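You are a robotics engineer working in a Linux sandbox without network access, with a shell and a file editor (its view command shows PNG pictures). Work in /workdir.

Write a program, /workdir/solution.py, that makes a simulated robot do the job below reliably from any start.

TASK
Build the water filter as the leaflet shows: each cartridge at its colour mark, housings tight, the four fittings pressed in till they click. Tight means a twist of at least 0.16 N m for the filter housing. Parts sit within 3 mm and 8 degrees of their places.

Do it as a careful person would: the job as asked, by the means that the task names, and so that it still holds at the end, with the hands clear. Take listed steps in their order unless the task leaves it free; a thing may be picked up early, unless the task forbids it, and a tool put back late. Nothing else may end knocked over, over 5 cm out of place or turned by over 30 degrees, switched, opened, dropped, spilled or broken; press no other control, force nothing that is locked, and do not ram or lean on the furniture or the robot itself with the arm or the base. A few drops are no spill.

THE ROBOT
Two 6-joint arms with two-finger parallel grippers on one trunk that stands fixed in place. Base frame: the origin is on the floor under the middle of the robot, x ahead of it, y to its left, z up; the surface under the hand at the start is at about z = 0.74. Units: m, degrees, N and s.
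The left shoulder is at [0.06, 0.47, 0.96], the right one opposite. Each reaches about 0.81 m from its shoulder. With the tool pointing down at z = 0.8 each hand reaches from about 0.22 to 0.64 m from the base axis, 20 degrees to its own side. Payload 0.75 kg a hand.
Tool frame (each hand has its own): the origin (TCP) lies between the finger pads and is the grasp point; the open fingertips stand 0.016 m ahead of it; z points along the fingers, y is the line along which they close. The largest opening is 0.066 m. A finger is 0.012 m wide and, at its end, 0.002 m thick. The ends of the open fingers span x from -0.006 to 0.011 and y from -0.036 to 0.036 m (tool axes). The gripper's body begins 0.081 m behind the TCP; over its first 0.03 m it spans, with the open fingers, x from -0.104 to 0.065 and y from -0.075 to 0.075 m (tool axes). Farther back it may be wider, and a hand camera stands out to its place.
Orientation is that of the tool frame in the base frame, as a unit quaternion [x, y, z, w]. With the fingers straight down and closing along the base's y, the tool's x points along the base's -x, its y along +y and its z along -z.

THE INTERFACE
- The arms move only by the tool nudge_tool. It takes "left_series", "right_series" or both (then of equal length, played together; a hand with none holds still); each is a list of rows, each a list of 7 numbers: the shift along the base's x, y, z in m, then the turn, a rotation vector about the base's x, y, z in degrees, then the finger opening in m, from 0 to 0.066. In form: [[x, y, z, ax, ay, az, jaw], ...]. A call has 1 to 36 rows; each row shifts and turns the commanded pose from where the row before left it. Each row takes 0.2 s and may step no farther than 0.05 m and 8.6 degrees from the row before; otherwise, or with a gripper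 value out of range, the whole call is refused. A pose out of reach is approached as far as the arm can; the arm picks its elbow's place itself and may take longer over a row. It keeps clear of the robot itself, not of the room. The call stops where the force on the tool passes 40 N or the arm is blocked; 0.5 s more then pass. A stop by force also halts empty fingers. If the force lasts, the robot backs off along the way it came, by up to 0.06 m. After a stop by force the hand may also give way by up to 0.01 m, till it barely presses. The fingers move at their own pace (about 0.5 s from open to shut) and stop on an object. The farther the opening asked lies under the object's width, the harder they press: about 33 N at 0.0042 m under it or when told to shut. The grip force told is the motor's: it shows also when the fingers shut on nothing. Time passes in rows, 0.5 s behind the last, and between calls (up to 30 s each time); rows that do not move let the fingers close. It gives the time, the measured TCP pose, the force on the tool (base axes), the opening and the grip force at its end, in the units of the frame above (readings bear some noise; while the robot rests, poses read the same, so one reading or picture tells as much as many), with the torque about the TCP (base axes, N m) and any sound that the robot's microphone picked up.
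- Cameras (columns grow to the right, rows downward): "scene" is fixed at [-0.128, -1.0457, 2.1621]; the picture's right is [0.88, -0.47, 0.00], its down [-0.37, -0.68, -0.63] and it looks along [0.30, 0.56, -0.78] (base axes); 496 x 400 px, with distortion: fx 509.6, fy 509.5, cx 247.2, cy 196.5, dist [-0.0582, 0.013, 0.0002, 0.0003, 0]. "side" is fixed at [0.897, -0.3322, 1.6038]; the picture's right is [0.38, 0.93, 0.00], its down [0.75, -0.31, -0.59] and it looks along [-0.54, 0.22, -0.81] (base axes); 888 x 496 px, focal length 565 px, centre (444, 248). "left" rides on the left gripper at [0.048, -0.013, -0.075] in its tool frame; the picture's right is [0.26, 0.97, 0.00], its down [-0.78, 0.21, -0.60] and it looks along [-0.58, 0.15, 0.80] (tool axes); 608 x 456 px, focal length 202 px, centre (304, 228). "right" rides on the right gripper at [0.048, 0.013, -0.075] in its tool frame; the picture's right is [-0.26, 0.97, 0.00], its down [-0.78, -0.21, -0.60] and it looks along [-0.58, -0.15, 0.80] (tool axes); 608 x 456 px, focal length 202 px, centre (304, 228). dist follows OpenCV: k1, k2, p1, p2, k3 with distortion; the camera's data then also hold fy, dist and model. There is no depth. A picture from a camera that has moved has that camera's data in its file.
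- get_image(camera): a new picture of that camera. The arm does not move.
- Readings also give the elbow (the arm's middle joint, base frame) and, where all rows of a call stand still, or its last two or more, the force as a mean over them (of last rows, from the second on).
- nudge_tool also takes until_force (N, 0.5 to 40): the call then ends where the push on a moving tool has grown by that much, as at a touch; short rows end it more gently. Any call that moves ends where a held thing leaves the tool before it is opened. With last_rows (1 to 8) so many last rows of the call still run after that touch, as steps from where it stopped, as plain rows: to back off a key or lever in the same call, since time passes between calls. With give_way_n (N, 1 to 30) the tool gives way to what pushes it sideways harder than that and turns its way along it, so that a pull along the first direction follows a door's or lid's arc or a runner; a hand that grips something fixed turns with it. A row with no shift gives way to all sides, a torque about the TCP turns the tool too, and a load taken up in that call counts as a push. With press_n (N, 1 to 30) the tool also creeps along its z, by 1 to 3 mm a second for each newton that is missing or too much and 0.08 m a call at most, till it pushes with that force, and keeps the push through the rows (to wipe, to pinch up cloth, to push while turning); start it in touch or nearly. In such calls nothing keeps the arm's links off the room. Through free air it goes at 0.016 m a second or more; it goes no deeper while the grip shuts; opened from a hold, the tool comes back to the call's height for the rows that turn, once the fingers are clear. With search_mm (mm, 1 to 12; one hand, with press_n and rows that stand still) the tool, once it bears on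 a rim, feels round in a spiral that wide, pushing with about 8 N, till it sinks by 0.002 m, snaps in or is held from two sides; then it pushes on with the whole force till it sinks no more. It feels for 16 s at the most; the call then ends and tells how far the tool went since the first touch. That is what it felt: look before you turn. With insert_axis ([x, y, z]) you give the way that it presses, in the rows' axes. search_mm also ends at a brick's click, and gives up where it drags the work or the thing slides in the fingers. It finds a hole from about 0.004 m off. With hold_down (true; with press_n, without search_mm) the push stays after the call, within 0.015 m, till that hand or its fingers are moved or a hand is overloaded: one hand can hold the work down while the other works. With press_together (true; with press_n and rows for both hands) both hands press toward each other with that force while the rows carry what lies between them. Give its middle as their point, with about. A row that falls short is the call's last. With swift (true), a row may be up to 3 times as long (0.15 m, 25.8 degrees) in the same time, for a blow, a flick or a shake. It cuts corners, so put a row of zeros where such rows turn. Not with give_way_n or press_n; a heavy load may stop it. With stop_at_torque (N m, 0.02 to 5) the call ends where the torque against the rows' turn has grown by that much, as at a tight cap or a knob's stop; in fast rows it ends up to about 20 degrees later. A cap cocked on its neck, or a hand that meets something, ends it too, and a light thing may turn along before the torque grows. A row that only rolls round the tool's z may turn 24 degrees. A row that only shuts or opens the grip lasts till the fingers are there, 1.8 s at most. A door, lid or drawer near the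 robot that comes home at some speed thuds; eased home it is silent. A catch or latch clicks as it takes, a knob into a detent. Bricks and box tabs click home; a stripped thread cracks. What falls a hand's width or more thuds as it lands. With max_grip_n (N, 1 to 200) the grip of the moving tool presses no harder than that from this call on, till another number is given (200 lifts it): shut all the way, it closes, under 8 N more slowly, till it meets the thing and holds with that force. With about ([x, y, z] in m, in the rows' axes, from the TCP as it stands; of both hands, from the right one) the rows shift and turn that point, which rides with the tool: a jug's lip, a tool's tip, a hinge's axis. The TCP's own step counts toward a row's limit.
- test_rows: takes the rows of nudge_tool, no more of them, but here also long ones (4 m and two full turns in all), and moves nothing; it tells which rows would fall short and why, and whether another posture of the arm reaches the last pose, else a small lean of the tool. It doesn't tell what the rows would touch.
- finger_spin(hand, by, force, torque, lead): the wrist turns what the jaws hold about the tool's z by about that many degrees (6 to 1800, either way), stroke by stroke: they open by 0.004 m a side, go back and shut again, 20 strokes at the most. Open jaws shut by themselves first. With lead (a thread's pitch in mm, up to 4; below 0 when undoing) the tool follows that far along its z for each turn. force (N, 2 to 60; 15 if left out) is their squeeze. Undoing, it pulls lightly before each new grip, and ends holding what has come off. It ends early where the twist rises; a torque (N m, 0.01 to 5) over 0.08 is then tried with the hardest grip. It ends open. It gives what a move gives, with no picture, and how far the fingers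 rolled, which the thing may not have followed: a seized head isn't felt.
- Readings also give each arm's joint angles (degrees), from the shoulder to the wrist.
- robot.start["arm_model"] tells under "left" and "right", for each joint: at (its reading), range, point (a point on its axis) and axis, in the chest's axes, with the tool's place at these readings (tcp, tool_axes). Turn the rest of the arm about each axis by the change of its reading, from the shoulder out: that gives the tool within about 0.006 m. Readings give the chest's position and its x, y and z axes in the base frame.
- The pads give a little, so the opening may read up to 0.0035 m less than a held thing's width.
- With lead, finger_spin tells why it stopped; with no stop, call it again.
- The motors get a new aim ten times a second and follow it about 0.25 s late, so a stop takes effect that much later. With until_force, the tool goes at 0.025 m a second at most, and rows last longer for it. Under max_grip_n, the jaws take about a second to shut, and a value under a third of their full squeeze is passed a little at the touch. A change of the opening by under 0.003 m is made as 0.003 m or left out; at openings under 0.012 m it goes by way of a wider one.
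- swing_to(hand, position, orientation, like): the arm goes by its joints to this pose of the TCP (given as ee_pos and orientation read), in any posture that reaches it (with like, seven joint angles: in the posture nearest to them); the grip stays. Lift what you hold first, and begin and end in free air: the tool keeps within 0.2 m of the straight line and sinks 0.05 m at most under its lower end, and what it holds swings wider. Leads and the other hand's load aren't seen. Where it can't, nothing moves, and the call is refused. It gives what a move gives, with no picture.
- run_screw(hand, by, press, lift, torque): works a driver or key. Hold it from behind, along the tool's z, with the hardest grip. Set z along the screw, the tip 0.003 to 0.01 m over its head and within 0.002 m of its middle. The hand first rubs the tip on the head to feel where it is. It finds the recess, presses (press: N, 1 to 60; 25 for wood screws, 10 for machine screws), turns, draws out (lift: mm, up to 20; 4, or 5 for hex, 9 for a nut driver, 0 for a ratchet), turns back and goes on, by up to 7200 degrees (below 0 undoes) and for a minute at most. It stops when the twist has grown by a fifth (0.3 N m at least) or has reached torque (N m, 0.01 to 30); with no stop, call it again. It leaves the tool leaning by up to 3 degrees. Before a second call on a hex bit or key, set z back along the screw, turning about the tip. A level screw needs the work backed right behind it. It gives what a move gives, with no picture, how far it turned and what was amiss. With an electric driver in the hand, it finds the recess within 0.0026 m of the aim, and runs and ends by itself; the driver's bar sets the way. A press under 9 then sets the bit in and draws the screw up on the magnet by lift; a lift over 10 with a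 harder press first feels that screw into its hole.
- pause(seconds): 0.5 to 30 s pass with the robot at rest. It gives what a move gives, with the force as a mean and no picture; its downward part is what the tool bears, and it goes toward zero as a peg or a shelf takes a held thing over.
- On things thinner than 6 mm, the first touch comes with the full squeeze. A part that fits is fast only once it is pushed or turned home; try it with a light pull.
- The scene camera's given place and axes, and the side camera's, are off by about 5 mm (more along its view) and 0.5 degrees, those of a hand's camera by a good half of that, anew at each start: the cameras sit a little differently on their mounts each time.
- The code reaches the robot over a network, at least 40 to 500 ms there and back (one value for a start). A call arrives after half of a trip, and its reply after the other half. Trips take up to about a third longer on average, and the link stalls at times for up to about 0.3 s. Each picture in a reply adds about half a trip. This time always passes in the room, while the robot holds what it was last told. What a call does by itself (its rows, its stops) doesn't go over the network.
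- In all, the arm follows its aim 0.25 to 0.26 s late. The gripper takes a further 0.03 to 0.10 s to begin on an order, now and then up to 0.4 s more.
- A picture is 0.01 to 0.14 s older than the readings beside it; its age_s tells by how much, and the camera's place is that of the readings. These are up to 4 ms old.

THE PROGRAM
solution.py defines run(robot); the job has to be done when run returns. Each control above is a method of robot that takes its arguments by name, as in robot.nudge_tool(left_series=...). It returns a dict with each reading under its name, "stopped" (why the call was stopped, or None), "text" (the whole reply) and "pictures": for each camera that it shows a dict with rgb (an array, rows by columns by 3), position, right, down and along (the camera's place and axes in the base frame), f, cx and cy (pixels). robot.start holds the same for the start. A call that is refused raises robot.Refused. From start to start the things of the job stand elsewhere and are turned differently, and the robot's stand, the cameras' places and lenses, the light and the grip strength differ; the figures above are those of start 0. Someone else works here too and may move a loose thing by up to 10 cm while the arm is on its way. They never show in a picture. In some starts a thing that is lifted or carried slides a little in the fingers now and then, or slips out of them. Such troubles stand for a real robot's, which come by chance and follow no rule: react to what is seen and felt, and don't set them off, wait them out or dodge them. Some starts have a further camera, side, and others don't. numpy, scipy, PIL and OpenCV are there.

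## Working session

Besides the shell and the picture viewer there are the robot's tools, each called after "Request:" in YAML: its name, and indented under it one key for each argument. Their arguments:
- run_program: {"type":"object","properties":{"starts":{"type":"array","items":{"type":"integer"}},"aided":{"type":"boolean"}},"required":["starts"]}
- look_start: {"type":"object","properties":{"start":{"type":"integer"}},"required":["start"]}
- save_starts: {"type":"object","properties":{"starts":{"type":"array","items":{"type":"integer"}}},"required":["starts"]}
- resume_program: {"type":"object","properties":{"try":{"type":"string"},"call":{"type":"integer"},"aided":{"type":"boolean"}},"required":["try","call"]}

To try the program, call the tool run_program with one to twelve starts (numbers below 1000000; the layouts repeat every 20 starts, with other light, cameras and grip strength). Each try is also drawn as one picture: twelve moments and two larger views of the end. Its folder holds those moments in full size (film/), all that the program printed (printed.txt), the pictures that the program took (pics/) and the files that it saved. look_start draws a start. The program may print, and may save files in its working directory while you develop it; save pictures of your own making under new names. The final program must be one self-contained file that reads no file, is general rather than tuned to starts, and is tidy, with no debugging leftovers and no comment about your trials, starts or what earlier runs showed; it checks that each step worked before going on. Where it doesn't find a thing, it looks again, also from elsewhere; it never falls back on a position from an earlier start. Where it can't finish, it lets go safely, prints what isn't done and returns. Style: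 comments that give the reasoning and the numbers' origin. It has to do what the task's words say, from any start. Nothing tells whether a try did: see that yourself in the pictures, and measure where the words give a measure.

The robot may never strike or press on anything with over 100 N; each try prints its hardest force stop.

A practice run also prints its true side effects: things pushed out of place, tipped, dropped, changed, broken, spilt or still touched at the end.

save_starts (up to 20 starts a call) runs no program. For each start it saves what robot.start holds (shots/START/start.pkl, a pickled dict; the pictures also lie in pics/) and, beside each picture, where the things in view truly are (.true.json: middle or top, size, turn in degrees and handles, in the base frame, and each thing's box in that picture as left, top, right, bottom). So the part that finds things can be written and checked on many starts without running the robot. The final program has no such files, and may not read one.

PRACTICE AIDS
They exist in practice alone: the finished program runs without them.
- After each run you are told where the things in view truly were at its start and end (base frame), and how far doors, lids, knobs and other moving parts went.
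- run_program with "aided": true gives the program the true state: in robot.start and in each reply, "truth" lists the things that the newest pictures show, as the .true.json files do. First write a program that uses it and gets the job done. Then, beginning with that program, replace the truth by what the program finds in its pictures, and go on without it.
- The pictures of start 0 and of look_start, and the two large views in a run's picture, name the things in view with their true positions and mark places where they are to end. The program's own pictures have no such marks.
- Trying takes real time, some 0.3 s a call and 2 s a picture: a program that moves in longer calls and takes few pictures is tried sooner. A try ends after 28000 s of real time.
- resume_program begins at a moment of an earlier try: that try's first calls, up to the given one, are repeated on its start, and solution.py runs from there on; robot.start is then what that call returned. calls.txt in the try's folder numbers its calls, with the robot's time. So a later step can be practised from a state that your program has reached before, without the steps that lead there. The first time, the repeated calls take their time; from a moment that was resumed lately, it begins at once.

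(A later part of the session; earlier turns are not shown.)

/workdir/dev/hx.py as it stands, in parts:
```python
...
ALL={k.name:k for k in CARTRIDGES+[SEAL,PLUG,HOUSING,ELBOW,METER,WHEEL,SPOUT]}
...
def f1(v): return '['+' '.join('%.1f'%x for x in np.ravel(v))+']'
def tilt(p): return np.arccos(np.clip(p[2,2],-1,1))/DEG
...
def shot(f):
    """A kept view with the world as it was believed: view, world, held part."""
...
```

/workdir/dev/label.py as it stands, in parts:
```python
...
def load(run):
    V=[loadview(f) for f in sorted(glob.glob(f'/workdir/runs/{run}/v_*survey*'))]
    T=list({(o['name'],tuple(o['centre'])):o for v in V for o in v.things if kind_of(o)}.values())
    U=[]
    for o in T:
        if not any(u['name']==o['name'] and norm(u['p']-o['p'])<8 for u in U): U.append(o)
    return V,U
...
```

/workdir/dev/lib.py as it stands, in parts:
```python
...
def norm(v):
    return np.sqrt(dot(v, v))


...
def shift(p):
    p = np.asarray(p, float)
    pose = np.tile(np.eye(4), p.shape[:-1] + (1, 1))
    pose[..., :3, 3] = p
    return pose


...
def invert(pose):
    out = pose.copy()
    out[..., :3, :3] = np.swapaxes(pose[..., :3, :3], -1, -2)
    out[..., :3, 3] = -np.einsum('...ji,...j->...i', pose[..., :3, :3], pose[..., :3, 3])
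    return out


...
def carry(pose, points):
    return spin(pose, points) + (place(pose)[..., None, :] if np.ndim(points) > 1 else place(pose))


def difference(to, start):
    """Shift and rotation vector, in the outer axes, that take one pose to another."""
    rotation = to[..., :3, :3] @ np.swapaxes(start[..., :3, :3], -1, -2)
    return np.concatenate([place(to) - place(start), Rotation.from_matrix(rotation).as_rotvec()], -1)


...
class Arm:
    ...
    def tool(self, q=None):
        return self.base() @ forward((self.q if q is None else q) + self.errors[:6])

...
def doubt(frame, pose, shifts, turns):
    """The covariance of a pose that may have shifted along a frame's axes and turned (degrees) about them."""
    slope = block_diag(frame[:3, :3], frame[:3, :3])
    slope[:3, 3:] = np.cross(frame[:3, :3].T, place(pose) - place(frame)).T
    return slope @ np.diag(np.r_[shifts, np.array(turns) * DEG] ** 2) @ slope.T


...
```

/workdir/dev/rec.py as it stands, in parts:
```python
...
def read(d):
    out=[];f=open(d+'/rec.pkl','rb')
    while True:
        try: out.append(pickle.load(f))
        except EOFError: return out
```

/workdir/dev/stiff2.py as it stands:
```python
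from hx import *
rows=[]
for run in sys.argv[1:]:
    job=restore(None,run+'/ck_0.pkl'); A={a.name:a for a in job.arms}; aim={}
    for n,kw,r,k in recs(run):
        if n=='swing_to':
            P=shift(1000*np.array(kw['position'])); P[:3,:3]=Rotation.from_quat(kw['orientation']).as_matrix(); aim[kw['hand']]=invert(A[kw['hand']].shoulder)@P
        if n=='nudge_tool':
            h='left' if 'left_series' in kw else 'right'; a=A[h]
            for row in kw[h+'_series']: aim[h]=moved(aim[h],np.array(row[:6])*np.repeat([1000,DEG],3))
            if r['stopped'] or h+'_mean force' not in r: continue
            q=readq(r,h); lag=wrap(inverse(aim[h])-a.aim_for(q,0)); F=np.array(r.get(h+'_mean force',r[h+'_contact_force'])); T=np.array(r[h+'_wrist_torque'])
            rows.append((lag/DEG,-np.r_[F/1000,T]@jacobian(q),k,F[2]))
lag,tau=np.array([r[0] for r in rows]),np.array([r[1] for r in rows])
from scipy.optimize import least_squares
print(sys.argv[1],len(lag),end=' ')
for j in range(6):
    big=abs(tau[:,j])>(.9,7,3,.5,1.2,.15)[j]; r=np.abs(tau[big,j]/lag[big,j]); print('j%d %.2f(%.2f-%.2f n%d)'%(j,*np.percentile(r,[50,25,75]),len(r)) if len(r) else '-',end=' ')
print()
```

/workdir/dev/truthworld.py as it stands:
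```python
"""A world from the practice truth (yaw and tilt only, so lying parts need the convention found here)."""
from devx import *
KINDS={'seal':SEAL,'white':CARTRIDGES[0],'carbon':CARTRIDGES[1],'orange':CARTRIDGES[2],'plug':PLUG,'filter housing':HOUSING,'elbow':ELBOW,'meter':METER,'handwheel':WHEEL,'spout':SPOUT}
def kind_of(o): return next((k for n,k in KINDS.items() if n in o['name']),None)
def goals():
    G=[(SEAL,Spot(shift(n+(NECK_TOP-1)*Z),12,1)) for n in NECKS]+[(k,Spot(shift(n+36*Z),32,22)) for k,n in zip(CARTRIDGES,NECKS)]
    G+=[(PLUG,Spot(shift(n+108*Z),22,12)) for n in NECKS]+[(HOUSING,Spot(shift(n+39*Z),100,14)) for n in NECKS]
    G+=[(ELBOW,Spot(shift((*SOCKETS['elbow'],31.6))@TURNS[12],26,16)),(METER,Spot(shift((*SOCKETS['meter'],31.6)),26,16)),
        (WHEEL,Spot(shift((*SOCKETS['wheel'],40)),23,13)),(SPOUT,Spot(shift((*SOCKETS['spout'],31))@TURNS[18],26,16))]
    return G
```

View /tmp/p.png

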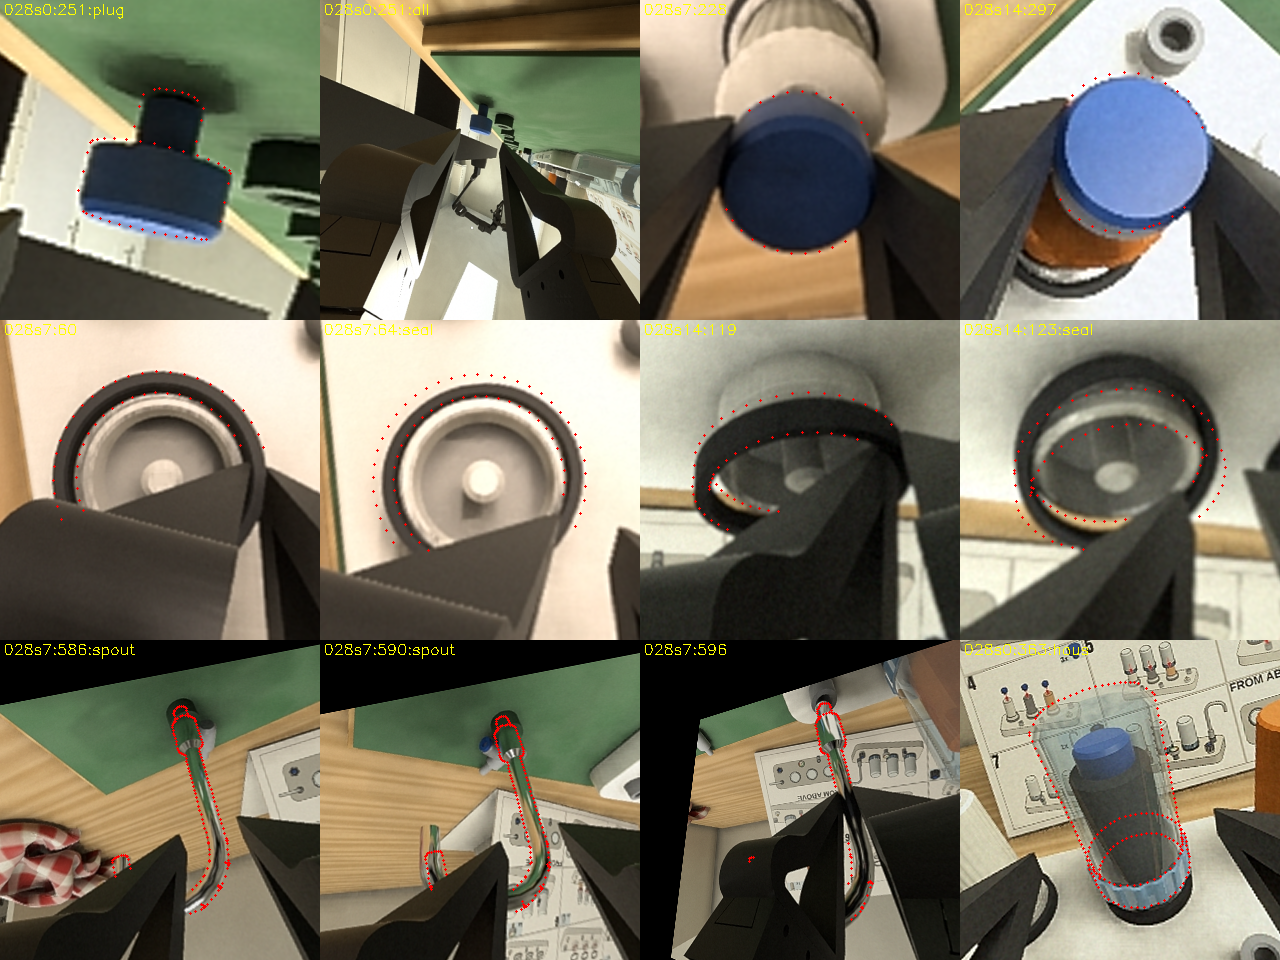

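```bash
cd /workdir/dev && cat > j5.py <<'E'
exec(open('/workdir/dev/stiff2.py').read().split('from scipy.optimize')[0])
for j in range(6):
    o=np.argsort(lag[:,j]); print(j,' '.join('%.1f:%.2f'%(lag[i,j],tau[i,j]) for i in list(o[:9:3])+list(o[40:-40:330])+list(o[-24::3])))
E
python3 j5.py 028_start0 028_start7 028_start14
cat > inhand.py <<'E'
"""In-hand fits from the grasp-time prior, against the truth."""
from hx import *
def cases(run):
    prior=None
    for f in sorted(glob.glob('/workdir/runs/%s/v_*'%run)):
        if 'survey' in f: continue
        if pickle.load(open(f,'rb'))[7] is None: prior=None; continue
        v,W,p=shot(f); first=prior is None; now=invert(v.tool)@p.pose
        if first: prior=now
        else:
            twins=prior@p.kind.symmetry; prior=twins[norm(difference(twins,now)[:,3:]).argmin()]
        o=[o for o in v.things if kind_of(o) is p.kind]
        if o: yield int(f.split('v_')[1][:4]),v,W,p,v.tool@prior,min(o,key=lambda o:norm(o['p']-p.middle)),first
def err(p,pose,o): return norm(o['p']+[.45,-.45,0]-carry(pose,p.shape.middle)),abs(o['tilt']-tilt(pose)) if not isinstance(p.kind,int) else 0
if __name__=='__main__':
  out=[]
  for run in sys.argv[1:]:
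    for n,v,W,p,prior,o,first in cases(run):
        pads=v.tool@shift(PAD+10*Z); r=[(0,*err(p,prior,o))]
        for sh,tu,sizes in (((.5,.3,.5),(.7,1,.7),(2.5,1.2)),((1,.4,1),(2,3,2),(4,2.5,1.2)),((.5,.3,.5),(6,4,6),(8,4,2.5,1.2)),((4,.5,4),(3,10,3),(10,5,2.5,1.2))):
            s,pose,_=fit(W,[v],p,prior,doubt(pads,prior,sh,tu),sizes); r.append((s,*err(p,pose,o)))
        out.append((run,n,p.kind.name,np.array(r)))
  pickle.dump(out,open('/tmp/inh_%s.pkl'%sys.argv[1],'wb'))
E
rm -f /tmp/inh_*; sh par inhand.py 028_start0 028_start7 028_start14; cat > inh2.py <<'E'
from hx import *
out=sum([pickle.load(open(f,'rb')) for f in glob.glob('/tmp/inh_*')],[])
for k in ALL:
    r=np.array([o[3] for o in out if o[2]==k])
    if len(r): print('%-6s n%-3d'%(k[:6],len(r)),' | '.join('s%.2f e%.1f/%.1f t%.1f/%.1f'%(np.median(r[:,j,0]),*np.percentile(r[:,j,1],[50,90]),*np.percentile(r[:,j,2],[50,90])) for j in range(r.shape[1])),'gain',f1(np.percentile(r[:,-1,0]-r[:,1,0],[90,100])*100))
E
python3 inh2.py
```

```text
0 -1.6:-1.62 -0.7:-1.64 -0.6:0.09 -0.4:-0.09 -0.2:0.83 -0.0:-0.38 0.1:-0.67 0.3:-0.06 0.9:0.54 0.9:1.36 1.0:0.98 1.0:1.08 1.0:1.94 1.1:1.12 1.2:2.06 1.7:3.18
1 -2.0:0.43 -1.7:0.55 -1.5:-0.54 -1.4:-0.83 -0.9:-0.49 -0.3:-0.08 0.4:0.77 0.7:2.25 2.1:8.19 2.3:11.10 2.7:11.14 3.5:16.14 3.5:16.11 3.7:15.97 3.7:15.92 3.7:15.02
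2 -2.8:-2.11 -2.2:0.04 -1.8:-2.05 -0.9:-1.65 -0.3:-1.94 0.0:-0.25 0.3:0.56 0.6:0.68 1.8:9.56 1.8:8.79 1.8:8.48 1.9:8.79 2.0:8.64 2.1:-2.30 2.3:5.74 2.4:5.95
3 -1.5:-1.31 -1.1:-0.21 -0.9:-0.20 -0.7:-0.38 -0.2:-0.29 -0.1:-0.23 0.1:0.22 0.3:0.01 1.1:0.01 1.2:0.19 1.3:1.69 2.0:1.72 2.4:2.00 2.5:2.13 2.7:2.22 2.8:2.13
4 -3.1:-5.95 -2.9:-5.00 -2.8:-4.97 -1.0:-1.44 -0.4:-0.49 -0.1:0.19 0.0:0.66 0.2:-1.02 0.8:-1.07 0.9:-0.71 0.9:-1.37 0.9:-1.43 1.0:-0.92 1.1:-1.66 1.2:2.47 1.5:-2.12
5 -1.3:-0.28 -1.2:0.00 -1.1:-0.03 -0.7:0.04 -0.2:0.01 -0.0:-0.00 0.2:0.08 0.4:0.01 1.1:0.04 1.1:0.02 1.2:0.74 1.2:0.04 1.4:0.89 1.4:0.01 1.5:-0.01 1.7:0.07
white  n9   s0.00 e0.7/0.9 t0.3/0.7 | s0.52 e0.8/1.0 t0.4/0.8 | s0.52 e0.9/1.3 t0.5/0.8 | s0.52 e0.8/1.2 t0.4/0.9 | s0.40 e1.1/4.8 t0.7/8.4 gain [0.0 0.1]
black  n9   s0.00 e0.7/1.4 t0.3/0.5 | s0.53 e0.8/1.0 t0.3/0.6 | s0.54 e0.8/1.1 t0.4/0.6 | s0.53 e0.9/1.0 t0.6/0.7 | s0.53 e1.1/2.9 t0.5/2.9 gain [0.7 1.2]
orange n11  s0.00 e0.8/1.1 t0.4/1.4 | s0.73 e0.9/2.0 t0.5/2.0 | s0.73 e0.9/1.5 t0.5/1.7 | s0.75 e0.9/1.4 t0.5/1.1 | s0.73 e1.0/1.5 t0.8/1.6 gain [11.0 11.4]
seal   n36  s0.00 e2.6/4.5 t1.7/3.8 | s0.31 e1.5/3.5 t1.3/3.1 | s0.50 e1.3/2.4 t0.9/1.9 | s0.49 e1.4/2.5 t0.9/2.0 | s0.52 e1.6/3.6 t1.5/2.8 gain [47.5 54.5]
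plug   n42  s0.00 e1.1/1.6 t0.3/2.9 | s0.53 e0.9/1.5 t0.5/3.0 | s0.54 e0.9/1.9 t1.0/3.2 | s0.54 e0.9/1.6 t1.0/4.2 | s0.54 e1.3/3.9 t1.6/10.8 gain [5.0 9.5]
housin n40  s0.00 e1.4/2.8 t0.8/1.6 | s0.32 e1.3/2.7 t0.5/1.9 | s0.32 e1.1/3.8 t0.7/2.7 | s0.32 e1.4/3.3 t0.8/2.3 | s0.32 e1.1/5.7 t0.8/2.8 gain [4.3 13.2]
elbow  n6   s0.00 e1.2/2.8 t0.2/0.4 | s0.49 e1.1/2.3 t0.1/0.5 | s0.50 e1.3/2.6 t0.4/0.9 | s0.49 e1.1/2.5 t0.3/0.7 | s0.51 e1.9/3.3 t1.1/2.1 gain [4.1 5.0]
meter  n7   s0.00 e1.2/1.3 t1.6/2.2 | s0.49 e0.7/1.0 t0.7/1.8 | s0.50 e1.1/1.7 t2.3/3.2 | s0.51 e1.3/1.4 t2.1/4.3 | s0.54 e3.3/4.2 t5.4/8.2 gain [7.0 7.4]
spout  n10  s0.00 e3.4/4.2 t3.0/4.1 | s0.23 e3.0/4.4 t2.4/4.7 | s0.31 e2.8/6.0 t2.9/6.7 | s0.29 e3.4/7.1 t1.8/3.9 | s0.37 e5.0/10.7 t2.2/6.7 gain [17.8 18.3]
```

```bash
cd /workdir && wc -l src/*.py dev/*.py
```

```text
   145 src/a_base.py
   207 src/b_view.py
   145 src/c_shapes.py
   209 src/d_parts.py
   260 src/e_arm.py
   139 src/f_plan.py
   275 src/g_sight.py
   133 src/h_skills.py
   220 src/i_job.py
    56 dev/armfit.py
    43 dev/ba.py
    47 dev/ba2.py
     3 dev/build.py
    19 dev/cam.py
    10 dev/colplot.py
    34 dev/colstat.py
    19 dev/crops.py
    15 dev/detdbg.py
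    18 dev/detshow.py
    22 dev/dettest.py
    84 dev/devx.py
     5 dev/dialtest.py
    79 dev/dims.py
    26 dev/dims2.py
    60 dev/edge.py
    45 dev/fing.py
    21 dev/fric.py
    68 dev/geo.py
    23 dev/hull.py
    84 dev/hx.py
     5 dev/inh2.py
    23 dev/inhand.py
     3 dev/j5.py
    29 dev/kin.py
    48 dev/label.py
    29 dev/lagfit.py
    23 dev/lagfit2.py
    25 dev/lagplot.py
    49 dev/leaf.py
  1749 dev/lib.py
    26 dev/mv.py
    20 dev/ortho.py
    15 dev/peek.py
    11 dev/pk.py
    20 dev/plantest.py
    20 dev/rec.py
    19 dev/resid.py
    11 dev/sheet.py
     7 dev/shots.py
     6 dev/show.py
    14 dev/stiff.py
    19 dev/stiff2.py
     8 dev/sub.py
    10 dev/truthworld.py
    29 dev/unwrap.py
    11 dev/wb.py
    61 dev/xs.py
    14 dev/zoom.py
  4818 total
```

```bash
cd /workdir && cat src/a_base.py src/b_view.py
```

```text
from functools import cached_property
from itertools import chain, islice, product

import cv2
import numpy as np
from scipy.linalg import block_diag
from scipy.ndimage import gaussian_filter1d
from scipy.sparse.csgraph import dijkstra
from scipy.spatial import ConvexHull
from scipy.spatial.transform import Rotation


class Trouble(Exception):
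    """A step did not work."""


# ------------------------------------------------------------------ geometry
# Lengths are in mm, angles in radians, poses are 4 x 4 matrices (or stacks of them).
DEG = np.pi / 180
X, Y, Z = np.eye(3)


def dot(a, b):
    return np.einsum('...i,...i', a, b)


def norm(v):
    return np.sqrt(dot(v, v))


def unit(v):
    return v / np.maximum(norm(v), 1e-12)[..., None]


def wrap(angle):
    return (angle + np.pi) % (2 * np.pi) - np.pi


def shift(p):
    p = np.asarray(p, float)
    pose = np.tile(np.eye(4), p.shape[:-1] + (1, 1))
    pose[..., :3, 3] = p
    return pose


def turn(axis, angle=1.0):
    """Rotation by the vector axis * angle."""
    v = np.asarray(angle, float)[..., None] * np.asarray(axis, float)
    pose = shift(np.zeros_like(v))
    pose[..., :3, :3] = Rotation.from_rotvec(v.reshape(-1, 3)).as_matrix().reshape(v.shape + (3,))
    return pose


def invert(pose):
    out = pose.copy()
    out[..., :3, :3] = np.swapaxes(pose[..., :3, :3], -1, -2)
    out[..., :3, 3] = -np.einsum('...ji,...j->...i', pose[..., :3, :3], pose[..., :3, 3])
    return out


def place(pose):
    return pose[..., :3, 3]


def spin(pose, vectors):
    return vectors @ np.swapaxes(pose[..., :3, :3], -1, -2)


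def carry(pose, points):
    return spin(pose, points) + (place(pose)[..., None, :] if np.ndim(points) > 1 else place(pose))


def difference(to, start):
    """Shift and rotation vector, in the outer axes, that take one pose to another."""
    rotation = to[..., :3, :3] @ np.swapaxes(start[..., :3, :3], -1, -2)
    return np.concatenate([place(to) - place(start), Rotation.from_matrix(rotation).as_rotvec()], -1)


def moved(pose, step):
    """The inverse of difference."""
    step = np.asarray(step, float)
    return shift(place(pose) + step[..., :3]) @ turn(step[..., 3:]) @ shift(-place(pose)) @ pose


def about(point, axis, angle):
    return shift(point) @ turn(axis, angle) @ shift(-np.asarray(point, float))


def between(a, b, count):
    """Poses along the straight way from a (left out) to b."""
    return moved(a, np.linspace(0, 1, count + 1)[1:, None] * difference(b, a))


def axes(x, y, z, origin=(0, 0, 0)):
    pose = shift(origin)
    u, _, v = np.linalg.svd(np.array([x, y, z], float).T)
    pose[:3, :3] = u @ v
    return pose


# ---------------------------------------------------------------- kinematics
# From robot.start["arm_model"]: waist, shoulder, elbow, then a roll-pitch-roll wrist.
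UPPER_ARM, FOREARM, HAND = np.array([59.6, 0, 300]), 300.0, 199.75
# Joint ranges that are used: short of the stops, of a straight elbow (11 degrees) and of a straight wrist.
LOW = np.array([-150, -95, 24, -160, 10, -168]) * DEG
HIGH = np.array([150, 66, 165, 160, 120, 168]) * DEG
# About how far the hand moves per radian of each joint.
LEVERS = np.array([600, 600, 450, 170, 220, 100])


def links(q):
    """Elbow, wrist and tool poses in the shoulder's frame."""
    q = np.moveaxis(np.asarray(q, float), -1, 0)
    elbow = turn(Z, q[0]) @ turn(Y, q[1]) @ shift(UPPER_ARM) @ turn(Y, q[2])
    wrist = elbow @ shift(FOREARM * Z) @ turn(Z, q[3]) @ turn(Y, q[4])
    return elbow, wrist, wrist @ turn(Z, q[5]) @ shift(HAND * Z)


def forward(q):
    return links(q)[2]


def inverse(tool):
    """Joints for a tool pose in the shoulder's frame (elbow up, wrist pitch positive); NaN out of reach."""
    wrist = place(tool) - HAND * tool[..., :3, 2]
    reach, upper, crank = norm(wrist), norm(UPPER_ARM), np.arctan2(UPPER_ARM[0], UPPER_ARM[2])
    far = reach > upper + FOREARM
    q0 = np.arctan2(wrist[..., 1], wrist[..., 0])
    q1 = (np.arctan2(norm(wrist[..., :2]), wrist[..., 2]) - crank
          - np.arccos(np.clip((upper ** 2 + reach ** 2 - FOREARM ** 2) / (2 * upper * reach), -1, 1)))
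    q2 = np.arccos(np.clip((reach ** 2 - upper ** 2 - FOREARM ** 2) / (2 * upper * FOREARM), -1, 1)) + crank
    m = turn(Y, -q1 - q2) @ turn(Z, -q0) @ tool
    q = np.stack([q0, q1, q2, np.arctan2(m[..., 1, 2], m[..., 0, 2]), np.arccos(np.clip(m[..., 2, 2], -1, 1)),
                  np.arctan2(m[..., 2, 1], -m[..., 2, 0])], -1)
    return np.where(far[..., None], np.nan, q)


def jacobian(q):
    """The tool's shift and turn (rows) per radian of each joint (columns)."""
    return difference(forward(q + 1e-6 * np.eye(6)), forward(q)).T / 1e-6


def slack(q):
    """How far the joints are inside their ranges; below zero outside."""
    return np.nan_to_num(np.minimum(q - LOW, HIGH - q).min(-1), nan=-1.0)
# -------------------------------------------------------------------- vision
# Along a ray from a surface, the distances at which it is tested for running into something.
RAY = np.array([1.5, 3, 5, 8, 12, 17, 23, 31, 41, 54, 70, 90, 115])


class View:
    """A picture and the pose of its camera (x right, y down, z along the view)."""

    def __init__(self, picture, pose):
        self.pose = pose
        self.image = picture['rgb'].astype(np.float32) / 255
        self.size = np.array(self.image.shape[1::-1])
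        self.focal = np.array([picture['f'], picture.get('fy', picture['f'])])
        self.centre = np.array([picture['cx'], picture['cy']]) - 0.5      # pixel indices count from their middles
        self.dist = np.array(picture.get('dist', np.zeros(5)), float)
        self.fingers = np.zeros((0, 3)), np.zeros(0)                    # balls that stand in the view
        self.tints = self.backdrop = None

    @property
    def eye(self):
        return place(self.pose)

    def move(self, pose):
        """Gives the camera another pose; the fingers go with it."""
        self.fingers = carry(pose @ invert(self.pose), self.fingers[0]), self.fingers[1]
        self.pose = pose

    def project(self, points):
        x, y, z = np.tensordot(self.pose[:3, :3].T, points - self.eye, (1, -1))
        scale = 1 / np.maximum(z, 1e-3)
        if self.dist.any():
            r2 = np.minimum((x * x + y * y) * scale ** 2, 2)
            scale = scale * (1 + r2 * (self.dist[0] + r2 * self.dist[1]))
        return np.stack([x * scale * self.focal[0] + self.centre[0], y * scale * self.focal[1] + self.centre[1]], -1)

    def rays(self, pixels):
        bent = flat = (pixels - self.centre) / self.focal
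        for _ in range(3):
            r2 = np.minimum(dot(flat, flat), 2)[..., None]
            flat = bent / (1 + r2 * (self.dist[0] + r2 * self.dist[1]))
        return unit(np.concatenate([flat, np.ones_like(flat[..., :1])], -1) @ self.pose[:3, :3].T)

    def at_height(self, pixels, z):
        rays = self.rays(pixels)
        return self.eye + rays * ((z - self.eye[2]) / np.minimum(rays[..., 2], -1e-3))[..., None]

    def shows(self, points, border=3):
        pixels = self.project(points)
        return ((pixels > border) & (pixels < self.size - 1 - border)).all(-1)

    def sees(self, points, world=None, without=()):
        """Which points are in the picture and not behind the fingers or another thing."""
        centres, radii = self.fingers
        reach, rays = norm(points - self.eye), unit(points - self.eye)
        depth = np.minimum(rays @ (centres - self.eye).T, reach[..., None])
        passing = dot(centres - self.eye, centres - self.eye) - depth * (2 * rays @ (centres - self.eye).T - depth)
        seen = self.shows(points) & (passing > (radii + 2) ** 2).all(-1)
        if world:
            steps = np.minimum(RAY[2:], reach[seen, None])[..., None]
            seen[seen] = world.distance(points[seen, None] - rays[seen, None] * steps, 0, without, 0.1).min(1) > -1
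        return seen

    def across(self, points, along, outward):
        """Pixels of edge points, their outward normals, and how far they move along these per mm."""
        pixels = self.project(points)
        slope = np.stack([(self.project(points + 0.1 * axis) - pixels) / 0.1 for axis in (X, Y, Z)], -1)
        tangent = unit(np.einsum('nij,nj->ni', slope, along))
        normal = tangent[:, ::-1] * [-1, 1]
        gain = np.einsum('ni,nij->nj', normal, slope)
        sign = np.where(dot(gain, outward) < 0, -1, 1)[:, None]
        return pixels, normal * sign, gain * sign


def camera_pose(picture):
    return axes(picture['right'], picture['down'], picture['along'], np.array(picture['position']) * 1000)


def sample(image, pixels):
    flat = np.clip(pixels, -10, 5000).astype(np.float32).reshape(-1, pixels.shape[-2], 2)
    values = cv2.remap(image, flat, None, cv2.INTER_LINEAR, borderMode=cv2.BORDER_REPLICATE)
    return values.reshape(pixels.shape[:-1] + image.shape[2:])


def profiles(image, pixels, normal, span):
    """Values along each normal, in half pixels, averaged over three pixels along the edge."""
    steps = np.arange(-span, span + 0.25, 0.5)
    line = pixels[:, None] + steps[:, None] * normal[:, None]
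    side = normal[:, None, ::-1] * [-1, 1]
    return steps, sum(sample(image, line + k * side) for k in (-1, 0, 1)) / 3


def peaks(steps, strength, gate=1.0):
    """Places and weights (0 to 1) of each row's four best maxima. A strength of 1 is a clear edge; a gate weighs them."""
    middle = strength[:, 1:-1]
    value = np.where((middle > strength[:, :-2]) & (middle >= strength[:, 2:]), np.maximum(middle, 0), 0)
    weight = np.clip(value - 0.3, 0, 1) * (gate + 0 * strength)[:, 1:-1]
    row, best = np.arange(len(value))[:, None], np.argsort(-weight ** 2 * value, axis=1)[:, :4]
    a, b, c = (strength[row, best + k] for k in range(3))
    where = steps[best + 1] + 0.5 * np.clip(0.5 * (a - c) / np.minimum(a - 2 * b + c, -1e-9), -1, 1)
    value = value[row, best]
    return where, weight[row, best] * np.sqrt(np.minimum(value / np.maximum(value[:, :1], 1e-9), 1))


def align(found, weight, jacobian, mean, spread, widths, tries=0):
    """The step x for which jacobian @ x best meets one of the edges found for each point.

    The prior is N(mean, spread). Matches are soft and narrow down through widths (pixels); with tries, the
    best of so many random draws from the prior are followed too. Gives score, x, information and matches.
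    """
    firm, starts = np.linalg.inv(spread), [np.zeros_like(mean)]
    if tries:
        draws = mean + np.random.default_rng(0).standard_normal((tries, len(mean))) @ np.linalg.cholesky(spread).T
        some = slice(None, None, 1 + len(found) // 150)
        miss = (draws @ jacobian[some].T)[:, :, None] - found[some]
        starts += list(draws[np.argsort(-(weight[some] * np.exp(-0.5 * (miss / widths[0]) ** 2)).max(2).sum(1))[:6]])
    results = []
    for x in starts:
        for width in np.repeat(widths, 2):
            match = weight * np.exp(-0.5 * ((found - (jacobian @ x)[:, None]) / width) ** 2)
            share = match / (match.sum(1, keepdims=True) + 0.15) / width ** 2
            information = (jacobian.T * share.sum(1)) @ jacobian
            x = np.linalg.solve(information + firm, jacobian.T @ dot(share, found) + firm @ mean)
        results.append((match.max(1).sum() - 0.5 * (x - mean) @ firm @ (x - mean), x, information, match.max(1)))
    return max(results, key=lambda result: result[0])


def circle(centre, radius, count):
    """Points, tangents and outward directions of a level circle."""
    angle = (np.arange(count) + 0.5) / count * 2 * np.pi
    out = np.stack([np.cos(angle), np.sin(angle), 0 * angle], -1)
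    return np.array(centre) + radius * out, np.cross(Z, out), out


def outline(low, high, radius, z, spacing):
    """The same for a level rectangle with round corners."""
    middle, half = (np.array(low) + high) / 2, (np.array(high) - low) / 2 - radius
    corners = np.c_[middle + half * [[1, 1], [-1, 1], [-1, -1], [1, -1]], [z] * 4]
    points, outs = [], []
    for k, (a, b) in enumerate(zip(corners, np.roll(corners, -1, 0))):
        arc, side = int(radius * 1.6 / spacing), int(norm(b - a) / spacing)
        angle = np.r_[k + (np.arange(arc) + 0.5) / max(arc, 1), [k + 1] * side] * np.pi / 2
        outs.append(np.stack([np.cos(angle), np.sin(angle), 0 * angle], -1))
        points.append(a + np.r_[[0] * arc, (np.arange(side) + 0.5) / side][:, None] * (b - a) + radius * outs[-1])
    return np.vstack(points), np.cross(Z, np.vstack(outs)), np.vstack(outs)


# ----------------------------------------------------------- the fixed things
# The work frame has the board's axes and its origin on the board under the middle seal. The figures were
# measured by bundle adjustment of hand-camera pictures. The manifold stands loose: its figures are in its own
# frame, which is the work frame till it slips.
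TABLE = -11.0
BOARD = (-38.9, -416.1), (248.5, 415.2)
MANIFOLD, DECK = ((109.0, -165.2), (236.2, 164.3)), 31.4
PIVOT = np.array([172.6, 0, 0])                                        # the manifold's middle
NECKS = [np.array([189.2, 27.75 + k * 88.0, 0]) for k in (1, 0, -1)]
NECK_TOP = 53.3
SOCKETS = {'elbow': (129.2, 71.8), 'meter': (129.2, -16.3), 'spout': (203.4, -132.5), 'wheel': (141.1, -132.4)}
LEAFLET = 423.0, 302.0, 28.7 * DEG                                     # width, height, and how far it leans back
SEALS = [np.array([0, k * 88.0, 0]) for k in (1, 0, -1)]


def landmarks():
    """Edges of the fixed things: points, tangents, outward directions, and the colour step across each.

    Facing is 1 for an edge that shows only on the camera's side, -1 only on the far side, 0 for any. The last
    column tells the manifold's edges from the board's.
    """
    grey = np.ones(3) / 3
    edges = [(outline(*BOARD, 0, 0, 12), np.array([1, -0.5, -0.3]) / 0.04, 0),
             (outline(*MANIFOLD, 24.5, DECK, 5.5), np.array([-0.3, 0, -0.7]) / 0.05, 0)]
    for neck in NECKS:
        edges += [(circle(neck + NECK_TOP * Z, 19.8, 20), grey / 0.03, 0),
                  (circle(neck + 56.3 * Z, 5.8, 8), -grey / 0.03, 0),
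                  (circle(neck + DECK * Z, 23.0, 16), grey / 0.03, 1)]
    for name, top, radius, hole in (('elbow', 47.6, 9.1, 4.1), ('meter', 47.6, 9.1, 4.1), ('spout', 47.0, 10.5, 5.6)):
        edges += [(circle((*SOCKETS[name], top), hole, 10), grey / 0.03, 0),
                  (circle((*SOCKETS[name], top), radius, 14), grey / 0.03, -1),
                  (circle((*SOCKETS[name], DECK), radius, 14), grey / 0.03, 1)]
    columns = [(*edge, np.tile(step, (len(edge[0]), 1)), np.full(len(edge[0]), facing), np.full(len(edge[0]), k > 0))
               for k, (edge, step, facing) in enumerate(edges)]
    return [np.concatenate(column) for column in zip(*columns)]


LANDMARKS = landmarks()


def register(view, world, spread, stages):
    """Moves the view's camera, and the manifold, till the landmarks fit. Gives the information and the share that fit."""
    step, facing, loose = LANDMARKS[3:]
    prior, slip, spread = view.pose, world.slip, block_diag(spread, world.slip_spread)
    for span, widths, tries in stages:
        points, along, outward = (np.where(loose[:, None], move(world.manifold, column), column)
                                  for move, column in zip((carry, spin, spin), LANDMARKS))
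        use = view.sees(points, world) & ((facing == 0) | (facing * dot(unit(view.eye - points), outward) > 0.05))
        if use.sum() < 20:
            return np.zeros((9, 9)), 0.0
        pixels, normal, gain = view.across(points[use], along[use], outward[use])
        steps, colours = profiles(view.image, pixels, normal, span)
        found, weight = peaks(steps, 2 * gaussian_filter1d(dot(colours, step[use, None]), 1.5, axis=1, order=1))
        lever = np.cross(points[use] - carry(world.manifold, PIVOT), gain)
        jacobian = np.c_[-gain, -np.cross(points[use] - view.eye, gain), loose[use, None] * np.c_[gain[:, :2], lever[:, 2]]]
        mean = np.r_[difference(prior, view.pose), slip - world.slip]
        _, x, information, matched = align(found, weight, jacobian, mean, spread, widths, tries)
        view.move(moved(view.pose, x[:6]))
        world.slide(world.slip + x[6:])
    # Neighbouring edge points share their errors, so they count for half.
    return information / 2, matched.mean()
```

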